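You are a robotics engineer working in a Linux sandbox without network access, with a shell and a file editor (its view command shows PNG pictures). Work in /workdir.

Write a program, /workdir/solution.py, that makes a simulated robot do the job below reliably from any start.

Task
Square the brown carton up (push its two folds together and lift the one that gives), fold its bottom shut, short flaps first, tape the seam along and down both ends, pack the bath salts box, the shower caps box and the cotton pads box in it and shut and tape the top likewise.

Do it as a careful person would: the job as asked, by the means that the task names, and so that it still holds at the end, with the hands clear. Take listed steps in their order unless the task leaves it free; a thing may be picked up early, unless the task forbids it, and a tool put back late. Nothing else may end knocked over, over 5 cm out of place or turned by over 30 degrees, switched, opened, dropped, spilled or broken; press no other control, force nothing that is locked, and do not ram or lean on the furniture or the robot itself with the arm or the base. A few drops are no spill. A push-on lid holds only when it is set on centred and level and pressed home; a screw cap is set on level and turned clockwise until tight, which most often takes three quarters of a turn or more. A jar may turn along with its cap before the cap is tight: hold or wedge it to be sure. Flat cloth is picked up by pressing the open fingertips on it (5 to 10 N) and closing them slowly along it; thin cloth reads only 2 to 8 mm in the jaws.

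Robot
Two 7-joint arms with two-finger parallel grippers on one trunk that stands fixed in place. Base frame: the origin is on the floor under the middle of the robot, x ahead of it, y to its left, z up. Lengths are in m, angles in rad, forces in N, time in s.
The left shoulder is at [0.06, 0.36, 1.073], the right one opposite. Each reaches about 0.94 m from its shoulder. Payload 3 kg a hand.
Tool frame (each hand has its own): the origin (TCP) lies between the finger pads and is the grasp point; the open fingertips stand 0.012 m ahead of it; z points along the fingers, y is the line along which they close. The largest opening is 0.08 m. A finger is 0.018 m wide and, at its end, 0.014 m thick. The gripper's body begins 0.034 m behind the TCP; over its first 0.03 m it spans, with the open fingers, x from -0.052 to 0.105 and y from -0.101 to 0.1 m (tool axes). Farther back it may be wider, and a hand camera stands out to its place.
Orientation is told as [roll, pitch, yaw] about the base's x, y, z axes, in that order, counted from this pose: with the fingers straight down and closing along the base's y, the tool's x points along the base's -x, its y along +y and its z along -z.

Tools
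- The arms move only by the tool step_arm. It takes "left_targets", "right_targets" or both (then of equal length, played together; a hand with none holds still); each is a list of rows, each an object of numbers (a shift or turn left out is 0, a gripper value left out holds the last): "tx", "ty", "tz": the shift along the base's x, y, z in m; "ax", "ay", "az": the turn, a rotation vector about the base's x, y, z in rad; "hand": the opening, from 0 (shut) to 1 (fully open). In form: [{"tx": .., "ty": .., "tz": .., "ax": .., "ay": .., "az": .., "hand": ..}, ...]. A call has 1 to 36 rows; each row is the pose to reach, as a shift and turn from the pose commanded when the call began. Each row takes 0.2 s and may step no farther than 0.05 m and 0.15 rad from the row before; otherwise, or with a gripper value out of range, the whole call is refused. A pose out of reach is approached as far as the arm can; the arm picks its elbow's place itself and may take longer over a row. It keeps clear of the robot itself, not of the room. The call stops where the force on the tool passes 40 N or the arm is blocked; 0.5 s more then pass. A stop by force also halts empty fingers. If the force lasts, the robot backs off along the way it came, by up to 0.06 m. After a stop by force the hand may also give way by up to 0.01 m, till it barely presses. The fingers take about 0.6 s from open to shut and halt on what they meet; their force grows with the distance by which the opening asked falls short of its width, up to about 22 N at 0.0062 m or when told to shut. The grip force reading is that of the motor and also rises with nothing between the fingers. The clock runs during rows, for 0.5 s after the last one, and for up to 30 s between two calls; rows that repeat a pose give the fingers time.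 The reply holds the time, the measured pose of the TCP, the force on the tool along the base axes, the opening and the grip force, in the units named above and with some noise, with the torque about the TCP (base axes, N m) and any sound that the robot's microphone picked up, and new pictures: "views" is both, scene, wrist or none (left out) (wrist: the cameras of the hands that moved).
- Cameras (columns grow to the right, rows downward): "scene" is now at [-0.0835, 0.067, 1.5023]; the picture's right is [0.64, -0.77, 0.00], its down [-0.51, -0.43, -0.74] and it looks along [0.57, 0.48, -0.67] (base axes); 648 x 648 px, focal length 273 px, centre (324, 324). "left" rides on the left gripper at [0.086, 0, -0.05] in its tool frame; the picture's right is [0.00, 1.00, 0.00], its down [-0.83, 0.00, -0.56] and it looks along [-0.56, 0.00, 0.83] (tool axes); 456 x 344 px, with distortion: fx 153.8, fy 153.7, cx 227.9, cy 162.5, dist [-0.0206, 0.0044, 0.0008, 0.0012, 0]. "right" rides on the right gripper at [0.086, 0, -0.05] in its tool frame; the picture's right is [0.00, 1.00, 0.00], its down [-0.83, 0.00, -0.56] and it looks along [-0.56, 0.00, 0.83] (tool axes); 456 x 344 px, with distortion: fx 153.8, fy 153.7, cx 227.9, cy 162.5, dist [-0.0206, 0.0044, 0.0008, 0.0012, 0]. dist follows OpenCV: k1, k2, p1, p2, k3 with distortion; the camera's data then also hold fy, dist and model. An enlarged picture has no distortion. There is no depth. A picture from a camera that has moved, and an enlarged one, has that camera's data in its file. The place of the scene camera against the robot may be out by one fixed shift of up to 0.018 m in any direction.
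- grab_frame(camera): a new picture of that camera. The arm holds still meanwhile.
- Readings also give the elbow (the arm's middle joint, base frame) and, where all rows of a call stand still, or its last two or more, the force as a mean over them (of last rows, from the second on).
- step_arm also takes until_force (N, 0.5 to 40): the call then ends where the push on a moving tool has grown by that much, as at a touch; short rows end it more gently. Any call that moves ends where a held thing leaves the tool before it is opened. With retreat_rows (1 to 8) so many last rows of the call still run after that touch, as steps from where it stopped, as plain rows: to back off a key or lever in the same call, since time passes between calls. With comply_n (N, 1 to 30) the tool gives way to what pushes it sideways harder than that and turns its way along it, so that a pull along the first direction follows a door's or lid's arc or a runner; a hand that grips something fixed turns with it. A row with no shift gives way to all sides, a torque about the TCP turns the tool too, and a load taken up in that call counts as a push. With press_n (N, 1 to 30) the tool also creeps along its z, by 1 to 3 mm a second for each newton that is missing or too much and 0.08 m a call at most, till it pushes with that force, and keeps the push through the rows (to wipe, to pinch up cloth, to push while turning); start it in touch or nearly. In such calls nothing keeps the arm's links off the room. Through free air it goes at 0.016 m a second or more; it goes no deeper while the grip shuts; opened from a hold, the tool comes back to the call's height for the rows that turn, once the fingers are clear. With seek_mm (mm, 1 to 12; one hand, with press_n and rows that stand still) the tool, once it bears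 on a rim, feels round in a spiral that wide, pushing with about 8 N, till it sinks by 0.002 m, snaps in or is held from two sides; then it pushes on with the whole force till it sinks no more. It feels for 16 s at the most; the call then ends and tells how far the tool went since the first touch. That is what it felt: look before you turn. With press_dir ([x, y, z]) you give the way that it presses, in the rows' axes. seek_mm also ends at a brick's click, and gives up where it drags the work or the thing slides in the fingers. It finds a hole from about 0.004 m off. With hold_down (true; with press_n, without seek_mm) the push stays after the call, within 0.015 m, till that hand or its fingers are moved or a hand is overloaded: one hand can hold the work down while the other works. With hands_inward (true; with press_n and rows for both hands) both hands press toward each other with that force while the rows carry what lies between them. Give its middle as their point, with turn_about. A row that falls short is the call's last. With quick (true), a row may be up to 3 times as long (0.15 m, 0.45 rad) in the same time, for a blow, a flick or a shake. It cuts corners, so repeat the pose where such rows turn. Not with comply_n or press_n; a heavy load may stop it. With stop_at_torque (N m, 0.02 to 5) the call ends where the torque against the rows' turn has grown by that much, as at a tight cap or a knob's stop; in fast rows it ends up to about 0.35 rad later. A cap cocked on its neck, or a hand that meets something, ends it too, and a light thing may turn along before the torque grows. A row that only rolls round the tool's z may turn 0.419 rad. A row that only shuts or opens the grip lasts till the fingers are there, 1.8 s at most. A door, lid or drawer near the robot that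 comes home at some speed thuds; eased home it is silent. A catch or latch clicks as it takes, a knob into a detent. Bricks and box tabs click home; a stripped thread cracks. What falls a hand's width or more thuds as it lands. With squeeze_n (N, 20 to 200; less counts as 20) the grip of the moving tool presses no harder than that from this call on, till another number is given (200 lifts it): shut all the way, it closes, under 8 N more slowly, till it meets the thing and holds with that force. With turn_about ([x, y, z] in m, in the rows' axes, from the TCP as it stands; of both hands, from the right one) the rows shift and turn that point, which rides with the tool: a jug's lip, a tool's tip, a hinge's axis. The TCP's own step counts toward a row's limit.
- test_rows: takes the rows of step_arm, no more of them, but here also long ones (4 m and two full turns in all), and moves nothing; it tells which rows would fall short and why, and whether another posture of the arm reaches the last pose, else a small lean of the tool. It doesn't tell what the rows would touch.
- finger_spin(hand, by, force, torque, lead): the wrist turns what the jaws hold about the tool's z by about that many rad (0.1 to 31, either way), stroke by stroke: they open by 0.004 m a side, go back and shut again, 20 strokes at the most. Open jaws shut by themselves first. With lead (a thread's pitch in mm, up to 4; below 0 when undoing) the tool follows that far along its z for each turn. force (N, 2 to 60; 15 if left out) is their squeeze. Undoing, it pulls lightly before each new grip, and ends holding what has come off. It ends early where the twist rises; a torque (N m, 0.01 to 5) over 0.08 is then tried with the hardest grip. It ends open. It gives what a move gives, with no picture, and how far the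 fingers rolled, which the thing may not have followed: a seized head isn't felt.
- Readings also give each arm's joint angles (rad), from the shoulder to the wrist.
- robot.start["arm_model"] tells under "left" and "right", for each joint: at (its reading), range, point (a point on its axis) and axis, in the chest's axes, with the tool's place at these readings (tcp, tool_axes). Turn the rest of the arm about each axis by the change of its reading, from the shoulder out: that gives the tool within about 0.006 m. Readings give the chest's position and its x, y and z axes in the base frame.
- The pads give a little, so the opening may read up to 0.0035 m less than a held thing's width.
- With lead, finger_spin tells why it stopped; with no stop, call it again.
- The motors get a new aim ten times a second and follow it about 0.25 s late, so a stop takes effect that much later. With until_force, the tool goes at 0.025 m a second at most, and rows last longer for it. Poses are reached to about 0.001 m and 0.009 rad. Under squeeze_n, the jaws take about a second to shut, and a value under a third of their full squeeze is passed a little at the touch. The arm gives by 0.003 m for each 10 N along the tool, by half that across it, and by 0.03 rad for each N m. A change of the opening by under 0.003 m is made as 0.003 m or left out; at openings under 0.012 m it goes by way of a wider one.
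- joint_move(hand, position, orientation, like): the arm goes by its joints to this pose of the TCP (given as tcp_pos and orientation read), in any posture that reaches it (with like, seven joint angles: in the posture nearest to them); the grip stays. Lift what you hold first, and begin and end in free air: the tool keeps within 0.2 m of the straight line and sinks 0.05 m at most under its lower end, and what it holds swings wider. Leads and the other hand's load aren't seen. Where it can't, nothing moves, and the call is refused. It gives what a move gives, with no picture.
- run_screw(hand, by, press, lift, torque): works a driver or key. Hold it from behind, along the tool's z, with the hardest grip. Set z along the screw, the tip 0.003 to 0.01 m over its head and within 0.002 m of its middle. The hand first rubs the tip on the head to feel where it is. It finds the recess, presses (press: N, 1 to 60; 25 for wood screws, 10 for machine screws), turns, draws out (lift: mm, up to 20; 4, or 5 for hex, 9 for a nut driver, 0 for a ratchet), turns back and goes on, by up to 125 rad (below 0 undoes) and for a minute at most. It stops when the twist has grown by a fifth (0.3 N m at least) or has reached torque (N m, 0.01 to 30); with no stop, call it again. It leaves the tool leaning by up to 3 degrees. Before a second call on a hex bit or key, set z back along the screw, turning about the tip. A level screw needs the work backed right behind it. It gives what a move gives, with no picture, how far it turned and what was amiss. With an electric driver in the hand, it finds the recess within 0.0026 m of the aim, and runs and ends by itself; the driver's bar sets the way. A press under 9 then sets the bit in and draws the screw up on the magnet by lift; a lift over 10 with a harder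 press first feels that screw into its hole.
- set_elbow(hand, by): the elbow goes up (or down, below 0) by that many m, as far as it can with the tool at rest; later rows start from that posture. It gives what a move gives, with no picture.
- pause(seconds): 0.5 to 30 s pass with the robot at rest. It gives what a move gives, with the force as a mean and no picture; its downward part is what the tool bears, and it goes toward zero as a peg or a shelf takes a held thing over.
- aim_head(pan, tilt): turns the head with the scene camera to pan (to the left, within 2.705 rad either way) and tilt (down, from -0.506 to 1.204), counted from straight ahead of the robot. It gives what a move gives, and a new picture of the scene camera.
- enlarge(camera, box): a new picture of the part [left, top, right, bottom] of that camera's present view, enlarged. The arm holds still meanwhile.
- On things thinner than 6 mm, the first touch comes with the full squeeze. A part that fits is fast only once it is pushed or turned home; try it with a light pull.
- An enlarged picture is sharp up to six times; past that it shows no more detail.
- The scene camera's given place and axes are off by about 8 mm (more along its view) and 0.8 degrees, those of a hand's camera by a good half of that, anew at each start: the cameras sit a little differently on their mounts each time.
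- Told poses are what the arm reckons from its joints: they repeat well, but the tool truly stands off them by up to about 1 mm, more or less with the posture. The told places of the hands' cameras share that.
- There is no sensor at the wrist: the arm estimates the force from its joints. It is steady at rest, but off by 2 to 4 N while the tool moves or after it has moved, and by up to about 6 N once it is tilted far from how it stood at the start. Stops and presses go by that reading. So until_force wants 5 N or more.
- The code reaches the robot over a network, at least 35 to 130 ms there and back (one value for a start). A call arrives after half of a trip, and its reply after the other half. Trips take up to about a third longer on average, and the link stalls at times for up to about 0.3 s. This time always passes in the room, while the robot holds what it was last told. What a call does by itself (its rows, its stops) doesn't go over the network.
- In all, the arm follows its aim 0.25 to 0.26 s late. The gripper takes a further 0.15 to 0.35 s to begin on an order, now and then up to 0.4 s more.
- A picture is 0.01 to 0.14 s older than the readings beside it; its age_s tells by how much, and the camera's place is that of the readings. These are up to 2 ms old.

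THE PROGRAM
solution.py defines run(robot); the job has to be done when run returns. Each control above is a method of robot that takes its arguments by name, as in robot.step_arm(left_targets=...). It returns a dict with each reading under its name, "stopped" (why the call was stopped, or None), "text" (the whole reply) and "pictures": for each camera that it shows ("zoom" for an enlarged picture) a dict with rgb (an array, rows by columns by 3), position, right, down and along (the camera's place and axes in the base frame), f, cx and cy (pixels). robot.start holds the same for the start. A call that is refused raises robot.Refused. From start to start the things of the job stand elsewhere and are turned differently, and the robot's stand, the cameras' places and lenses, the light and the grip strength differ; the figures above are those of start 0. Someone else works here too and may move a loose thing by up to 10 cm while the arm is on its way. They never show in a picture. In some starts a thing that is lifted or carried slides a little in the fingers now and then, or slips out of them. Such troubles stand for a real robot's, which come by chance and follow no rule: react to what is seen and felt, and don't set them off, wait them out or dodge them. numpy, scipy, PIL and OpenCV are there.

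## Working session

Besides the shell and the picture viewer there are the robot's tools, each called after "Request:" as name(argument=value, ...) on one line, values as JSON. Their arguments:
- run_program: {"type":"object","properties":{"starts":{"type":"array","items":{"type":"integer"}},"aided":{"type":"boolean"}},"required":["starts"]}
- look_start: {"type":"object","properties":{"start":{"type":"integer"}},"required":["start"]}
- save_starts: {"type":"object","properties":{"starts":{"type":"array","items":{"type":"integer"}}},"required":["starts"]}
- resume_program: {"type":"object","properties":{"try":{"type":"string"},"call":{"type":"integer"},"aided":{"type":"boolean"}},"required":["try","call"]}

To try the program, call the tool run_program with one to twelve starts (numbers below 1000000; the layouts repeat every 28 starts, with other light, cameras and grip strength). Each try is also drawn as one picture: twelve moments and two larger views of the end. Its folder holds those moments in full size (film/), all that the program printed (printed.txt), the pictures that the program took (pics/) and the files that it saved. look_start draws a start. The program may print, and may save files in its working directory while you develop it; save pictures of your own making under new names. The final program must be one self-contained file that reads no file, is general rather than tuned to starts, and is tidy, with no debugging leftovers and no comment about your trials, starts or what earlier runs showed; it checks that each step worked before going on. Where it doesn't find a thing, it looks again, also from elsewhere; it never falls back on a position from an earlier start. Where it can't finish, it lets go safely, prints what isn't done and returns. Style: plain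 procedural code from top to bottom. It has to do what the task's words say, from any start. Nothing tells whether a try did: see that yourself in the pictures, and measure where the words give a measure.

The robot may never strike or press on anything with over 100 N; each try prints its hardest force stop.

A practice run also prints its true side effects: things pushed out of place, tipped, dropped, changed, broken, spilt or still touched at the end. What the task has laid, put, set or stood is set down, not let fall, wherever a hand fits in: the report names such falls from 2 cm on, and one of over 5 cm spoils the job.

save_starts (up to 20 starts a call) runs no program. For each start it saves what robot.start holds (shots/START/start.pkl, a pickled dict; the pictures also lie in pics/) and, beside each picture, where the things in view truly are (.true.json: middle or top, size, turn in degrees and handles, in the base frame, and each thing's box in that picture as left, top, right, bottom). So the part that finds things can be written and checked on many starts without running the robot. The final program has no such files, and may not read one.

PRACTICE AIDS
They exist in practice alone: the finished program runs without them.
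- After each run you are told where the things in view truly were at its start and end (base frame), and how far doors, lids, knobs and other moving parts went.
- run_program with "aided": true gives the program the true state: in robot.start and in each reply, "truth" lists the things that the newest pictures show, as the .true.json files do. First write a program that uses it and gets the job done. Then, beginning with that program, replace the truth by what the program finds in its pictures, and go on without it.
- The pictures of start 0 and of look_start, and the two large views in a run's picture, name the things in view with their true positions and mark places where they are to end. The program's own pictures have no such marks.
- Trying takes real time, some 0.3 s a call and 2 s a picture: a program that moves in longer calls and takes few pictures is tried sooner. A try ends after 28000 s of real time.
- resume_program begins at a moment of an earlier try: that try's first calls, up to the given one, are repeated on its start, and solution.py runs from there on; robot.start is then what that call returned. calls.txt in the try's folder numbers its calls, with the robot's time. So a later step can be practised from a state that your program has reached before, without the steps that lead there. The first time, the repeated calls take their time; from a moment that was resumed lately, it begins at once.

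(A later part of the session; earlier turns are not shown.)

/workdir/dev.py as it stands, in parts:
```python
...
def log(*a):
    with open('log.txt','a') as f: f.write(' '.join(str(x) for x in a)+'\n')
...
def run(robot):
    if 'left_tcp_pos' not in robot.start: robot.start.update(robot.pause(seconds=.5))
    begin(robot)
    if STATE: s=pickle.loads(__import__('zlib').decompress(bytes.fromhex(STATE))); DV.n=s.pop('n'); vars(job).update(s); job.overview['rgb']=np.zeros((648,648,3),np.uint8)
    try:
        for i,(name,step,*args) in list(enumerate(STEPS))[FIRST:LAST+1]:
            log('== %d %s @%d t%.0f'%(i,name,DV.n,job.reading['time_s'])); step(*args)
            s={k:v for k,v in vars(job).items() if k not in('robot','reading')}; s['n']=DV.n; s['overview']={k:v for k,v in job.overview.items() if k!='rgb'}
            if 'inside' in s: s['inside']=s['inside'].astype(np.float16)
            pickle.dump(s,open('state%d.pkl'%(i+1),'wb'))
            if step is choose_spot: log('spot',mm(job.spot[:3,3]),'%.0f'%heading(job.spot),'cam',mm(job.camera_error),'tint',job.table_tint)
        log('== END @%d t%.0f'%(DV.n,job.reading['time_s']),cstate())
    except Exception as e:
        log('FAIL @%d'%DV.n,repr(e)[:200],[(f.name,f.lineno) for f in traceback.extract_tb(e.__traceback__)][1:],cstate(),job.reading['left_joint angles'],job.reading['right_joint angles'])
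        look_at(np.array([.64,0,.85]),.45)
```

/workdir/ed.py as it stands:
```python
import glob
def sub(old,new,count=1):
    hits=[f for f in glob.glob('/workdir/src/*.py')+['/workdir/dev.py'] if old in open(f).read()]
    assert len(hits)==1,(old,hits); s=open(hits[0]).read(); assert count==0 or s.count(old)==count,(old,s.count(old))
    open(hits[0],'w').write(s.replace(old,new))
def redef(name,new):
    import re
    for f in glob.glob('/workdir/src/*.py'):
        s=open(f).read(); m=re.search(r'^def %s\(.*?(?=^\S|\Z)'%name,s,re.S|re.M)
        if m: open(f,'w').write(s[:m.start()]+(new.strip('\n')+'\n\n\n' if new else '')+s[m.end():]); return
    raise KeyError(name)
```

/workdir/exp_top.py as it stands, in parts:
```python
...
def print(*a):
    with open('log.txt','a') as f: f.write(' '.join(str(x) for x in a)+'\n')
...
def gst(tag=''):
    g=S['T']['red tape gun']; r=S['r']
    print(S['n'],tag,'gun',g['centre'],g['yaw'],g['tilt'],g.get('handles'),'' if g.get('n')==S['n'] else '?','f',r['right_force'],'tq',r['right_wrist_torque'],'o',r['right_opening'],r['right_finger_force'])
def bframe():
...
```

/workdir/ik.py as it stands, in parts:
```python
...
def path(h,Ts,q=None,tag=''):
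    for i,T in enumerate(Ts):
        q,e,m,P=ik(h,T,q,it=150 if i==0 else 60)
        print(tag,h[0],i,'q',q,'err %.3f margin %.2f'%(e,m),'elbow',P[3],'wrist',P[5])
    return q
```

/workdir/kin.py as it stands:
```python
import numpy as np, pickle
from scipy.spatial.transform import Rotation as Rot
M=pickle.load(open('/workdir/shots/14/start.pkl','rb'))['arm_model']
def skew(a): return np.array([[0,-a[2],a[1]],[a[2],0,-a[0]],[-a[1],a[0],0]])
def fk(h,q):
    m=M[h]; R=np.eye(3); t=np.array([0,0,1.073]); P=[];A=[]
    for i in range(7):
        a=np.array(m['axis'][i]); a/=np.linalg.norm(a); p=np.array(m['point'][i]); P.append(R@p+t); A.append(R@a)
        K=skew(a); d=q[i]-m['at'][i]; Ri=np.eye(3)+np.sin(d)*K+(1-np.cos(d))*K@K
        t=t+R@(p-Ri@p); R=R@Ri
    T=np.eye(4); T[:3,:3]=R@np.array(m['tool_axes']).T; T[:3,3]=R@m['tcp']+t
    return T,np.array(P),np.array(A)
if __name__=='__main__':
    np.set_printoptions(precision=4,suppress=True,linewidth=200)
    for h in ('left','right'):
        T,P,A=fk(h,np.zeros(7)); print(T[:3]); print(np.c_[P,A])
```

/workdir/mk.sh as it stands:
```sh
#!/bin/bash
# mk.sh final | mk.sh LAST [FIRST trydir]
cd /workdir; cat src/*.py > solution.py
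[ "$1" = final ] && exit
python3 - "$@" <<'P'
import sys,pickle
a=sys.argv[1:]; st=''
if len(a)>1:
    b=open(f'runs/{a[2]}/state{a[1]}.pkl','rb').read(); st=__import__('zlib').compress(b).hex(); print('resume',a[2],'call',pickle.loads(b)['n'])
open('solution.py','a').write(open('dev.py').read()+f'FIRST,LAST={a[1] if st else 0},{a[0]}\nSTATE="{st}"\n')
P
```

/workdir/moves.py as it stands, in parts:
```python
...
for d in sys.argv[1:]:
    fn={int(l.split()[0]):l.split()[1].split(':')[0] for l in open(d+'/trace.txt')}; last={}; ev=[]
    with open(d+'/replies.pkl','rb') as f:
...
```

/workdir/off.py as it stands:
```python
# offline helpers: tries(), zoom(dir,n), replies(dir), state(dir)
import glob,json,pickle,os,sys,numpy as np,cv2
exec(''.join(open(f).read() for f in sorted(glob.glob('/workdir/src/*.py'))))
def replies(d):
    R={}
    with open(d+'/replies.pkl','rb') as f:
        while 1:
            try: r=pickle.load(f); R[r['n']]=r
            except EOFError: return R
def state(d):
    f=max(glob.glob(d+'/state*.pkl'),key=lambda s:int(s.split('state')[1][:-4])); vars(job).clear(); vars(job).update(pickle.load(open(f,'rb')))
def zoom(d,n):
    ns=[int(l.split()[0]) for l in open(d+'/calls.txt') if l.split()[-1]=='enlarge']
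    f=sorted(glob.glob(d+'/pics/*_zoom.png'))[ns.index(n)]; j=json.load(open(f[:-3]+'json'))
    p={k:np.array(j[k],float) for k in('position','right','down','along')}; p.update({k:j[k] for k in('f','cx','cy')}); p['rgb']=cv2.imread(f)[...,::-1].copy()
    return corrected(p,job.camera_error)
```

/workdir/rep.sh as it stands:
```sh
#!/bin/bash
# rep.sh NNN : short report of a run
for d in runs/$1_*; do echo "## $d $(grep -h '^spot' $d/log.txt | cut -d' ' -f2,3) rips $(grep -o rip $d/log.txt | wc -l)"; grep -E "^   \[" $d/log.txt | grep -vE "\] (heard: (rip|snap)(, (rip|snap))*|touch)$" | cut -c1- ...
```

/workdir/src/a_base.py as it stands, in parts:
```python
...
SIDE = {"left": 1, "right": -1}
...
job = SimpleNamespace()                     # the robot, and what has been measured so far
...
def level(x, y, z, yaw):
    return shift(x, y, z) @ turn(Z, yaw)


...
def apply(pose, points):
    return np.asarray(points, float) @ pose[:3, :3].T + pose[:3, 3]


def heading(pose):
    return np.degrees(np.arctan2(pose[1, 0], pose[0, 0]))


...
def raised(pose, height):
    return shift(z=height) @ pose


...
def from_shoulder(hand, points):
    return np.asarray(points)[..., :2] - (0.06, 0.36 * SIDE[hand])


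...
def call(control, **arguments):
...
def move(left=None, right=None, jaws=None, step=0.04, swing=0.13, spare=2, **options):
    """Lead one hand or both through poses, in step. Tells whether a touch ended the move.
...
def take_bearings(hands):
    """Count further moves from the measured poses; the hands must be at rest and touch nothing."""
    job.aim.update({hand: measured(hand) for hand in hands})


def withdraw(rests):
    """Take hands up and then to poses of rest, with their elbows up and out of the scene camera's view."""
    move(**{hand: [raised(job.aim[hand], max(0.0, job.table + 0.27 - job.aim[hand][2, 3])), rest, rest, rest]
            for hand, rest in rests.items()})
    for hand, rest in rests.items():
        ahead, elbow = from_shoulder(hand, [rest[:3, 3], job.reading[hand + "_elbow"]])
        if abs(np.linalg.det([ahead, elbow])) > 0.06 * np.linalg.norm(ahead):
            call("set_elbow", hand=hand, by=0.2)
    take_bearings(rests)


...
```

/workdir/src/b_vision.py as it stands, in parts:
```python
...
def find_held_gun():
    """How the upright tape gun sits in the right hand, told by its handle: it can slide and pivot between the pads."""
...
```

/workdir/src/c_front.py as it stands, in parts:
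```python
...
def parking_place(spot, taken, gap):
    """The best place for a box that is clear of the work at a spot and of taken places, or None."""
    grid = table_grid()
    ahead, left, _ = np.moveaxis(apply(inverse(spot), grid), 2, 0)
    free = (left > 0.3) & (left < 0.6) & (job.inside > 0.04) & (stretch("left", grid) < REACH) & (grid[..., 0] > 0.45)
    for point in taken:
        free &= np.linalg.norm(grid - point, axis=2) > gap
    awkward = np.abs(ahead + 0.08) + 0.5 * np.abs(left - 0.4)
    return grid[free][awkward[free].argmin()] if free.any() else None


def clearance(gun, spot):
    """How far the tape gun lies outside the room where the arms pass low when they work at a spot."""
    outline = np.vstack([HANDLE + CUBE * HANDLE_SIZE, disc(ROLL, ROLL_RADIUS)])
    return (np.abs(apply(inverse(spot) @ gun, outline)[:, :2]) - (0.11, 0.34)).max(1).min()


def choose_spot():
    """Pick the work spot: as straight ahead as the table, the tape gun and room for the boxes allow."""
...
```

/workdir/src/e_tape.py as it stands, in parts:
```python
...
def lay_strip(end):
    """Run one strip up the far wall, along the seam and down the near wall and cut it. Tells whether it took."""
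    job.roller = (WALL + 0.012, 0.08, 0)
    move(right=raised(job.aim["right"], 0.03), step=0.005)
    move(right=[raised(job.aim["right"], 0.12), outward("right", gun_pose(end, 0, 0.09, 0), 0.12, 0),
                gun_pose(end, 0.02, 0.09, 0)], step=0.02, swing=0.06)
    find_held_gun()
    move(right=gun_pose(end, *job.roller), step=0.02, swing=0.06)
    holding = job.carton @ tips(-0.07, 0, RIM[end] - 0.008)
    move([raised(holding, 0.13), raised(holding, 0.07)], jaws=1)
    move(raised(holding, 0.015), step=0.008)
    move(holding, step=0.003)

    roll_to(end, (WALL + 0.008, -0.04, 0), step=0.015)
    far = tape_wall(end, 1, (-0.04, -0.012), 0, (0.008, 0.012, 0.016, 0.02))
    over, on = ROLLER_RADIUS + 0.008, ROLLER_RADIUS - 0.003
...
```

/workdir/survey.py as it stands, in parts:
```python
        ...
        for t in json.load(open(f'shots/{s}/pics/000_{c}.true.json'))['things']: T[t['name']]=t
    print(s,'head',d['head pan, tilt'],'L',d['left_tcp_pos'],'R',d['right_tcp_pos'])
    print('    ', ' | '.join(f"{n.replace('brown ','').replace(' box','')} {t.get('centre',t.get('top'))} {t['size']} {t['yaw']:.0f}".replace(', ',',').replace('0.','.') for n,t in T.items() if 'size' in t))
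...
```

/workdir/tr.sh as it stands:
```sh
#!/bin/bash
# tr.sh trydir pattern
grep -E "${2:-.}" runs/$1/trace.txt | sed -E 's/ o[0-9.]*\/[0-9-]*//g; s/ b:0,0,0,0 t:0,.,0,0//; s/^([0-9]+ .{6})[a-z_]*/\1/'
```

```bash
cd /workdir && grep -E "CARTON|tape g" runs/056_start0/log.txt | sed -n '1,6p;24,60p' | cut -c1-70; grep -h "\[35[23]\]" runs/056_start0/log.txt; ./tr.sh 056_start0 "^(31[12]|35[0-3]|394|43[3-6]) " | cut -c1-80; python3 - <<'E'
from off import *
R=replies('runs/056_start0')
for n in (297,311,312,352,353,434,435,436): print(n,np.round(R[n]['right_joint angles'],1),np.round(R[n]['right_elbow'],2),np.round(R[n]['left_elbow'],2))
from kin import M; print(M['right']['range'])
E
```

```text
31 tape g (943,190) 48 q0.96 err(-1,0) -0.0 z-0.9
== 4 bring the tape gun within reach @37 t35
38 tape g (943,190) 48 q0.96 err(-1,0) -0.1 z-0.9
39 tape g (943,190) 48 q0.96 err(-1,0) -0.2 z-0.9
46 tape g (943,190) 48 q0.96 err(-1,0) -0.1 z-0.9
58 tape g (867,-84) 25 q0.98 err(-1,0) 0.6 z-0.9
259 CARTON (627,190) -73 q0.93 [-3. 70. 70.  0. -6.] err(3,1) -0.4 w93
267 CARTON (624,190) -8 q0.79 [-1. 79. 70. -3. -7.] err(-1,1) 0.8 w93 
280 CARTON (630,192) -10 q0.91 [-1. 81. 90. 53. 46.] err(-1,0) 0.2 w93
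281 tape g (827,-186) 17 q0.98 err(0,0) 0.2 z-0.9
283 tape g (826,-186) 17 q0.98 err(-1,0) 0.1 z-0.9
324 CARTON (630,192) -10 q0.96 [-0. 86. 85. 86. 82.] err(-1,0) 0.7 w93
325 tape g (826,-183) 18 q0.98 err(-1,0) 0.5 z-0.9
327 tape g (826,-183) 18 q0.98 err(-1,0) 0.6 z-0.9
364 CARTON (630,193) -10 q0.97 [-1. 83. 84. 92. 83.] err(-1,0) 1.0 w93
365 tape g (828,-181) 18 q0.98 err(0,0) 0.5 z-0.9
367 tape g (828,-181) 18 q0.98 err(0,0) 0.4 z-0.9
406 CARTON (629,194) -10 q0.96 [-1. 88. 88. 86. 81.] err(-2,0) 0.3 w93
407 tape g (828,-179) 19 q0.98 err(0,0) -0.3 z-0.9
409 tape g (828,-179) 19 q0.98 err(0,0) -0.3 z-0.9
452 CARTON (632,195) -10 q0.97 [-2. 89. 91. 93. 85.] err(0,0) 0.6 w93 
== 14 leave the tape gun where it was @453 t1077
454 tape g (829,-176) 18 q0.98 err(-1,1) 0.4 z-0.9
456 tape g (830,-176) 18 q0.98 err(0,1) 0.3 z-0.9
467 tape g (908,108) 42 q0.96 err(0,0) 0.1 z-0.9
474 tape g (908,108) 42 q0.96 err(0,0) 0.2 z-0.9
485 tape g (947,186) 44 q0.97 err(-1,0) -0.5 z-0.9
   [352] the left forearm leant on something, up to 6 N / heard: rip, rip
   [353] right hand out of reach, approached as far as the arm can: row 14 (row 14: joint 2, 6 at its end (1 is at the shoulder); short by 0.009 m and 0.052 rad) / the left forearm leant on something, up to 6 N
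311 roll_t:1075 L(679,239,857) f(-4,2,17) R(533,210,1027) f(3,-5,6) w93 b:89,89,
312 roll_t:1075 L(679,239,857) f(-4,2,18) R(442,227,1019) f(3,-1,-5) w93 b:89,89
350 lay_st:1116 L(679,241,877) f(-2,0,2) R(596,199,1027) f(2,-4,7) w93 b:89,89,9
351 lay_st:1117 L(679,241,858) f(-2,1,16) R(595,199,1027) f(2,-4,6) w93 b:89,89,
352 roll_t:1075 L(680,241,857) f(1,1,15) R(533,209,1026) f(1,-7,3) w93 b:89,89,9
353 roll_t:1075 L(680,242,857) f(2,0,15) R(422,230,1012) f(1,-2,-5) w93 b:89,89,
394 roll_t:1075 L(679,240,857) f(-4,-2,20) R(430,227,1014) f(2,-4,-5) w93 b:89,8
433 lay_st:1116 L(678,242,877) f(-2,1,4) R(595,202,1027) f(3,-3,6) w93 b:89,89,9
434 lay_st:1117 L(679,242,857) f(-7,0,19) R(595,202,1027) f(3,-3,5) w93 b:89,89,
435 roll_t:1075 L(679,242,857) f(-7,0,19) R(533,213,1027) f(2,-3,6) w93 b:89,89,
436 roll_t:1075 L(679,242,857) f(-6,-1,19) R(340,246,875) f(2,-4,-4) w93 b:89,89
297 [0.1 1.2 1.1 0.9 0.7 0.6 1.4] [ 0.37 -0.27  1.14] [0.24 0.37 1.34]
311 [-0.3  1.7  1.7  1.9  0.6 -0.4  0.7] [ 0.38 -0.36  1.04] [0.31 0.53 1.2 ]
312 [-0.2  1.7  1.6  2.2  0.1 -0.6  0.7] [ 0.38 -0.35  1.02] [0.31 0.53 1.2 ]
352 [-0.3  1.7  1.6  2.   0.2 -0.3  1.1] [ 0.38 -0.37  1.02] [0.31 0.23 1.23]
353 [-0.2  1.7  1.5  2.2 -0.1 -0.6  0.8] [ 0.38 -0.35  1.02] [0.31 0.23 1.23]
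434 [-0.3  1.6  1.7  1.7  1.  -0.1  0.3] [ 0.39 -0.36  1.07] [0.31 0.5  1.23]
435 [-0.3  1.4  1.5  1.7  2.   0.1 -0.4] [ 0.38 -0.36  1.13] [0.31 0.5  1.23]
436 [ 0.1  1.   0.9  2.1  2.5  0.9 -1.9] [ 0.34 -0.26  1.22] [0.31 0.5  1.23]
[[-2.86234, 2.86234], [-1.72788, 1.72788], [-2.86234, 2.86234], [0.10472, 3.03687], [-2.86234, 2.86234], [-0.57596, 3.12414], [-3.64774, 2.07694]]
```

```bash
cd /workdir && cat > /tmp/e.py <<'E'
import sys; sys.path.insert(0,'/workdir')
from off import *
from kin import M
# smallest joint margins per function, and min q6
for d in sys.argv[1:]:
    R=replies(d); fn={int(l.split()[0]):l.split()[1].split(':')[0][:9] for l in open(d+'/trace.txt')}; out={}
    for n,f in fn.items():
        for h in SIDE:
            q=np.array(R[n][h+'_joint angles']); rg=np.array(M[h]['range']); m=np.minimum(q-rg[:,0],rg[:,1]-q); m[5]-=.45
            if n-1 in R and np.allclose(q,R[n-1][h+'_joint angles'],atol=.02): continue
            for j in np.where(m<.15)[0]: k='%s-%s%d'%(f,h[0],j+1); out[k]=min(out.get(k,9),round(float(m[j]+.45*(j==5)),2))
    print(d[5:],out)
E
python3 /tmp/e.py runs/056_start{0,12,17} runs/055_start{27,15,5,26}; python3 - <<'E'
from off import *
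R=replies('runs/056_start0')
for n in (290,291,292,294,297,304,307,308,309): print(n,np.round(R[n]['right_tcp_pos'],2),np.round(R[n]['right_joint angles'],1),np.round(R[n]['right_elbow'],2))
E
```

```text
056_start0 {'withdraw-l1': 0.1, 'roll_to-r6': 0.01, 'turn_over-r2': 0.05, 'pack-r6': 0.55, 'roll_to-r2': -0.01, 'take_hand-r6': 0.55}
056_start12 {}
056_start17 {'roll_to-r4': 0.14}
055_start27 {'withdraw-l1': 0.09}
055_start15 {}
055_start5 {}
055_start26 {}
290 [ 0.81 -0.21  0.8 ] [-0.2  1.2  0.6  1.1 -0.7  1.1  0.2] [ 0.38 -0.37  1.14]
291 [0.68 0.   1.05] [-0.6  1.   1.2  1.7  0.5  0.8  1. ] [ 0.34 -0.45  1.22]
292 [0.68 0.19 1.1 ] [-0.2  1.2  1.4  1.5  0.9  0.2  1. ] [ 0.37 -0.34  1.16]
294 [0.8  0.16 1.09] [0.1 1.2 1.1 0.9 0.7 0.6 1.4] [ 0.37 -0.27  1.14]
297 [0.79 0.16 1.09] [0.1 1.2 1.1 0.9 0.7 0.6 1.4] [ 0.37 -0.27  1.14]
304 [0.76 0.17 1.03] [-0.   1.3  1.2  1.1  0.8  0.4  1.2] [ 0.37 -0.3   1.13]
307 [0.74 0.17 1.02] [-0.1  1.3  1.2  1.3  0.8  0.4  1.1] [ 0.38 -0.31  1.14]
308 [0.6  0.2  1.03] [-0.3  1.5  1.6  1.7  0.9 -0.1  0.5] [ 0.39 -0.36  1.09]
309 [0.6  0.2  1.03] [-0.3  1.5  1.6  1.7  0.9 -0.1  0.5] [ 0.39 -0.36  1.09]
```

```bash
cd /workdir && python3 - <<'E'
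from off import *
R=replies('runs/056_start0')
ns=[int(l.split()[0]) for l in open('runs/056_start0/calls.txt') if 'set_elbow' in l]
for n in ns[:7]: print(n,[l[:200] for l in R[n]['text'].split('\n') if not l.startswith(('left_','right_','time','chest','head'))],[(1000*np.subtract(R[n][h+'_tcp_pos'],R[n-1][h+'_tcp_pos'])).round(1) for h in SIDE])
E
for d in runs/056_start{12,17} runs/055_start{27,15,5}; do python3 - $d <<'E'
from off import *
R=replies(sys.argv[1])
for f in sorted(glob.glob(sys.argv[1]+'/fit_*.jpg')):
    r=R[int(f[-7:-4])]
    if .018<r['right_opening']<.025 and r['right_finger_force']>15: print(np.round(r['right_joint angles'],1),end=' ')
print()
E
done
```

```text
21 ['right hand out of reach, approached as far as the arm can: row 1'] [array([0.2, 0.2, 0. ]), array([0. , 0.2, 0.5])]
57 ['left hand out of reach, approached as far as the arm can: row 1'] [array([ 0.2, -0.9,  0.3]), array([ 0. , -0.1,  0. ])]
79 ['left hand out of reach, approached as far as the arm can: row 1'] [array([ 0.6, -0.4,  0. ]), array([ 0. , -0.2,  0. ])]
99 ['left hand out of reach, approached as far as the arm can: row 1'] [array([ 0. ,  0.1, -0.1]), array([ 0.2,  0.4, -0.1])]
108 ['left hand out of reach, approached as far as the arm can: row 1'] [array([ 0.2, -0.3, -0.1]), array([ 0.1, -0.3, -0.2])]
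115 ['left hand out of reach, approached as far as the arm can: row 1'] [array([ 0.7, -0.6, -0.1]), array([0.2, 0.2, 0. ])]
124 ['left hand out of reach, approached as far as the arm can: row 1'] [array([ 0.1, -0.1,  0.9]), array([ 0. ,  0. , -0.1])]
[0.3 0.4 0.  1.7 1.7 1.3 1. ] [0.2 0.5 0.1 1.7 1.7 1.3 0.9] 
[-0.   0.3  0.2  1.8  1.6  1.3  1. ] [-0.   0.4  0.2  1.8  1.6  1.4  0.9] 
[0.3 0.6 0.3 1.5 1.7 1.  1. ] [-0.   0.8  0.8  1.5  1.5  0.7  0.8] 
[0.2 0.5 0.1 1.5 1.7 1.2 1.1] [0.  0.6 0.3 1.6 1.7 1.1 0.9] 
[-0.   0.4  0.1  1.8  1.5  1.6  1. ] [-0.   0.4  0.1  1.8  1.5  1.6  0.9] [-0.   0.5  0.1  1.7  1.5  1.6  0.9] 
```

```bash
cd /workdir && python3 - <<'E'
from ed import *
redef('withdraw','''
def lift_elbow(hand):
    """Bring an elbow back up if it has sunk to one side."""
    wrist, elbow = from_shoulder(hand, [apply(job.aim[hand], -0.2 * Z), job.reading[hand + "_elbow"]])
    if abs(np.linalg.det([wrist, elbow])) > 0.07 * np.linalg.norm(wrist):
        call("set_elbow", hand=hand, by=0.2)


def withdraw(rests):
    """Take hands up and then to poses of rest, with their elbows up and out of the scene camera's view."""
    move(**{hand: [raised(job.aim[hand], max(0.0, job.table + 0.27 - job.aim[hand][2, 3])), rest, rest, rest]
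            for hand, rest in rests.items()})
    for hand in rests:
        lift_elbow(hand)
    take_bearings(rests)
''')
sub('''    find_held_gun()
    move(right=gun''','''    lift_elbow("right")
    find_held_gun()
    move(right=gun''')
sub("np.abs(ahead + 0.08) + 0.5","np.abs(ahead + 0.14) + 0.5")
E
cat > /tmp/sp.py <<'E'
import sys; sys.path.insert(0,'/workdir')
from off import *; import off
seen={}
for d in sorted(glob.glob('runs/0[45]*')):
    if os.path.exists(d+'/state2.pkl') and int(d[5:8])>=49: seen[int(d.split('start')[1])]=d
for s,d in sorted(seen.items()):
    state(d); job.inside=np.float32(job.inside); l=[x for x in open(d+'/log.txt') if 'tape g' in x and 'err' in x][0].split(); x,y=eval(l[3]); g=level(x/1e3,y/1e3,.77,int(l[4])); off.find_gun=lambda:g
    try: choose_spot(); print(s,'%.0f %.3f c%.0f'%(heading(job.spot),np.linalg.norm(job.spot[:2,3]),1000*clearance(g,job.spot)),end=' | ')
    except Trouble: print(s,'none',end=' | ')
E
python3 /tmp/sp.py; ./mk.sh 14 13 056_start0
```

```text
0 17 0.648 c72 | 1 0 0.630 c221 | 2 -8 0.630 c220 | 3 0 0.630 c54 | 4 -12 0.630 c158 | 5 -13 0.630 c199 | 6 7 0.630 c10 | 7 0 0.630 c174 | 8 0 0.630 c193 | 9 11 0.630 c17 | 10 0 0.630 c38 | 11 -8 0.630 c211 | 12 0 0.630 c129 | 13 0 0.630 c89 | 15 0 0.685 c190 | 16 0 0.630 c66 | 17 -7 0.630 c230 | 18 0 0.630 c202 | 19 0 0.630 c42 | 20 0 0.630 c84 | 23 -2 0.630 c12 | 26 2 0.630 c15 | 27 15 0.630 c20 | resume 056_start0 call 280
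```

Request:
resume_program(try="056_start0", call=280, aided=true)

```text
start 0: the program ran to its end; ended at 820 s after 78 calls; force stops 0; side effects: none; picture: runs/057_start0/film.png
truly, at the start (base frame, m): brown carton middle [0.63, 0.398, 0.744], turned -51.0 degrees; bath salts box middle [0.478, 0.563, 0.768], turned 1.0 degrees; brown carton inside top [0.598, 0.371, 0.816], turned -51.0 degrees; shower caps box middle [0.319, 0.675, 0.759], turned -53.0 degrees; cotton pads box middle [0.555, 0.757, 0.77], turned 44.0 degrees; brown carton left bottom flap middle [0.546, 0.374, 0.751], turned to 0.0 degrees (shut 90.0, open 0.0); brown carton back bottom flap middle [0.654, 0.237, 0.753], turned to 0.0 degrees (shut 90.0, open 0.0); brown carton right bottom flap middle [0.68, 0.212, 0.747], turned to -0.0 degrees (shut 90.0, open 0.0); brown carton left wall middle [0.608, 0.425, 0.751], turned to 2.0 degrees (shut 90.0, open 0.0); brown carton front bottom flap middle [0.565, 0.345, 0.744], turned to 0.0 degrees (shut 90.0, open 0.0); brown carton left top flap middle [0.67, 0.476, 0.751], turned to 0.0 degrees (shut 90.0, open 0.0); brown carton front top flap middle [0.695, 0.451, 0.744], turned to 0.0 degrees (shut 90.0, open 0.0); brown carton back wall middle [0.719, 0.29, 0.753], turned to 178.0 degrees (shut 90.0, open 0.0)
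truly, at the end (base frame, m): brown carton middle [0.618, 0.121, 0.792], turned 171.0 degrees; bath salts box middle [0.677, 0.183, 0.775], turned -9.0 degrees; brown carton inside top [0.63, 0.192, 0.75], turned 171.0 degrees; shower caps box middle [0.675, 0.184, 0.816], turned -9.0 degrees; cotton pads box middle [0.577, 0.197, 0.777], turned 170.0 degrees; brown carton right top flap middle [0.557, 0.206, 0.837], turned to 90.0 degrees (shut 90.0, open 0.0); brown carton right wall middle [0.521, 0.21, 0.792], turned to 87.3 degrees (shut 90.0, open 0.0)
truly, parts that move: brown carton left bottom flap turns from 90 (shut) to 0 (open) degrees: 0 at the start, 0 to 158.2 on the way, 89.7 at the end; brown carton back bottom flap turns from 90 (shut) to 0 (open) degrees: 0 at the start, 0 to 90.4 on the way, 90 at the end; brown carton right bottom flap turns from 90 (shut) to 0 (open) degrees: -0 at the start, -0 to 154.5 on the way, 89.7 at the end; brown carton left wall turns from 90 (shut) to 0 (open) degrees: 2 at the start, 2 to 133.4 on the way, 87.3 at the end; brown carton front bottom flap turns from 90 (shut) to 0 (open) degrees: 0 at the start, -0.4 to 90.5 on the way, 90 at the end; brown carton left top flap turns from 90 (shut) to 0 (open) degrees: 0 at the start, 0 to 93.3 on the way, 90 at the end; brown carton front top flap turns from 90 (shut) to 0 (open) degrees: 0 at the start, -87.4 to 90.3 on the way, 90.3 at the end; brown carton back wall turns from 90 (shut) to 0 (open) degrees: 178 at the start, 46.6 to 178 on the way, 92.7 at the end
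```

```bash
cd /workdir && ./rep.sh 057; python3 - <<'E'
from off import *
R=replies('runs/057_start0')
for n in (292,293,294,295,305,309,313,314): print(n,np.round(R[n]['right_tcp_pos'],4),np.round(R[n]['right_force']),np.round(R[n]['right_joint angles'],1))
R=replies('runs/056_start0')
for n in (292,294,304,308): print(n,np.round(R[n]['right_tcp_pos'],4),np.round(R[n]['right_force']))
E
./mk.sh 14
```

```text
## runs/057_start0  rips 13
== END @358 t820 w93 b:89,89,90,90 t:90,90,90,90
292 [0.6845 0.1856 1.0987] [ 0. -3. -5.] [-0.2  1.2  1.4  1.5  0.9  0.2  1. ]
293 [0.6842 0.1866 1.0982] [ 1. -3. -5.] [0.3 0.7 0.5 1.4 1.8 0.8 0.8]
294 [0.6842 0.1866 1.0982] [ 1. -3. -5.] [0.3 0.7 0.5 1.4 1.8 0.8 0.8]
295 [0.7946 0.1622 1.0914] [ 1. -2. -5.] [0.4 1.  0.2 0.9 1.4 0.8 1.4]
305 [0.7376 0.1723 1.0234] [ 1. -5.  3.] [0.3 0.9 0.3 1.2 1.6 0.7 1.1]
309 [0.5942 0.1984 1.027 ] [ 0. -3.  2.] [0.3 0.6 0.5 1.7 2.  0.6 0.5]
313 [0.3461 0.2423 0.8502] [-7. -2. -4.] [ 0.1  1.   0.9  2.1  2.7  1.  -2. ]
314 [0.4466 0.2244 0.9624] [-0. -2. -6.] [-0.2  1.1  1.3  1.9  2.7  0.3 -1.3]
292 [0.6845 0.1859 1.0985] [ 2. -2. -5.]
294 [0.7953 0.1639 1.09  ] [ 0. -2. -6.]
304 [0.7645 0.1689 1.0311] [ 1. -3. -5.]
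308 [0.5966 0.1991 1.0274] [ 2. -4.  7.]
```

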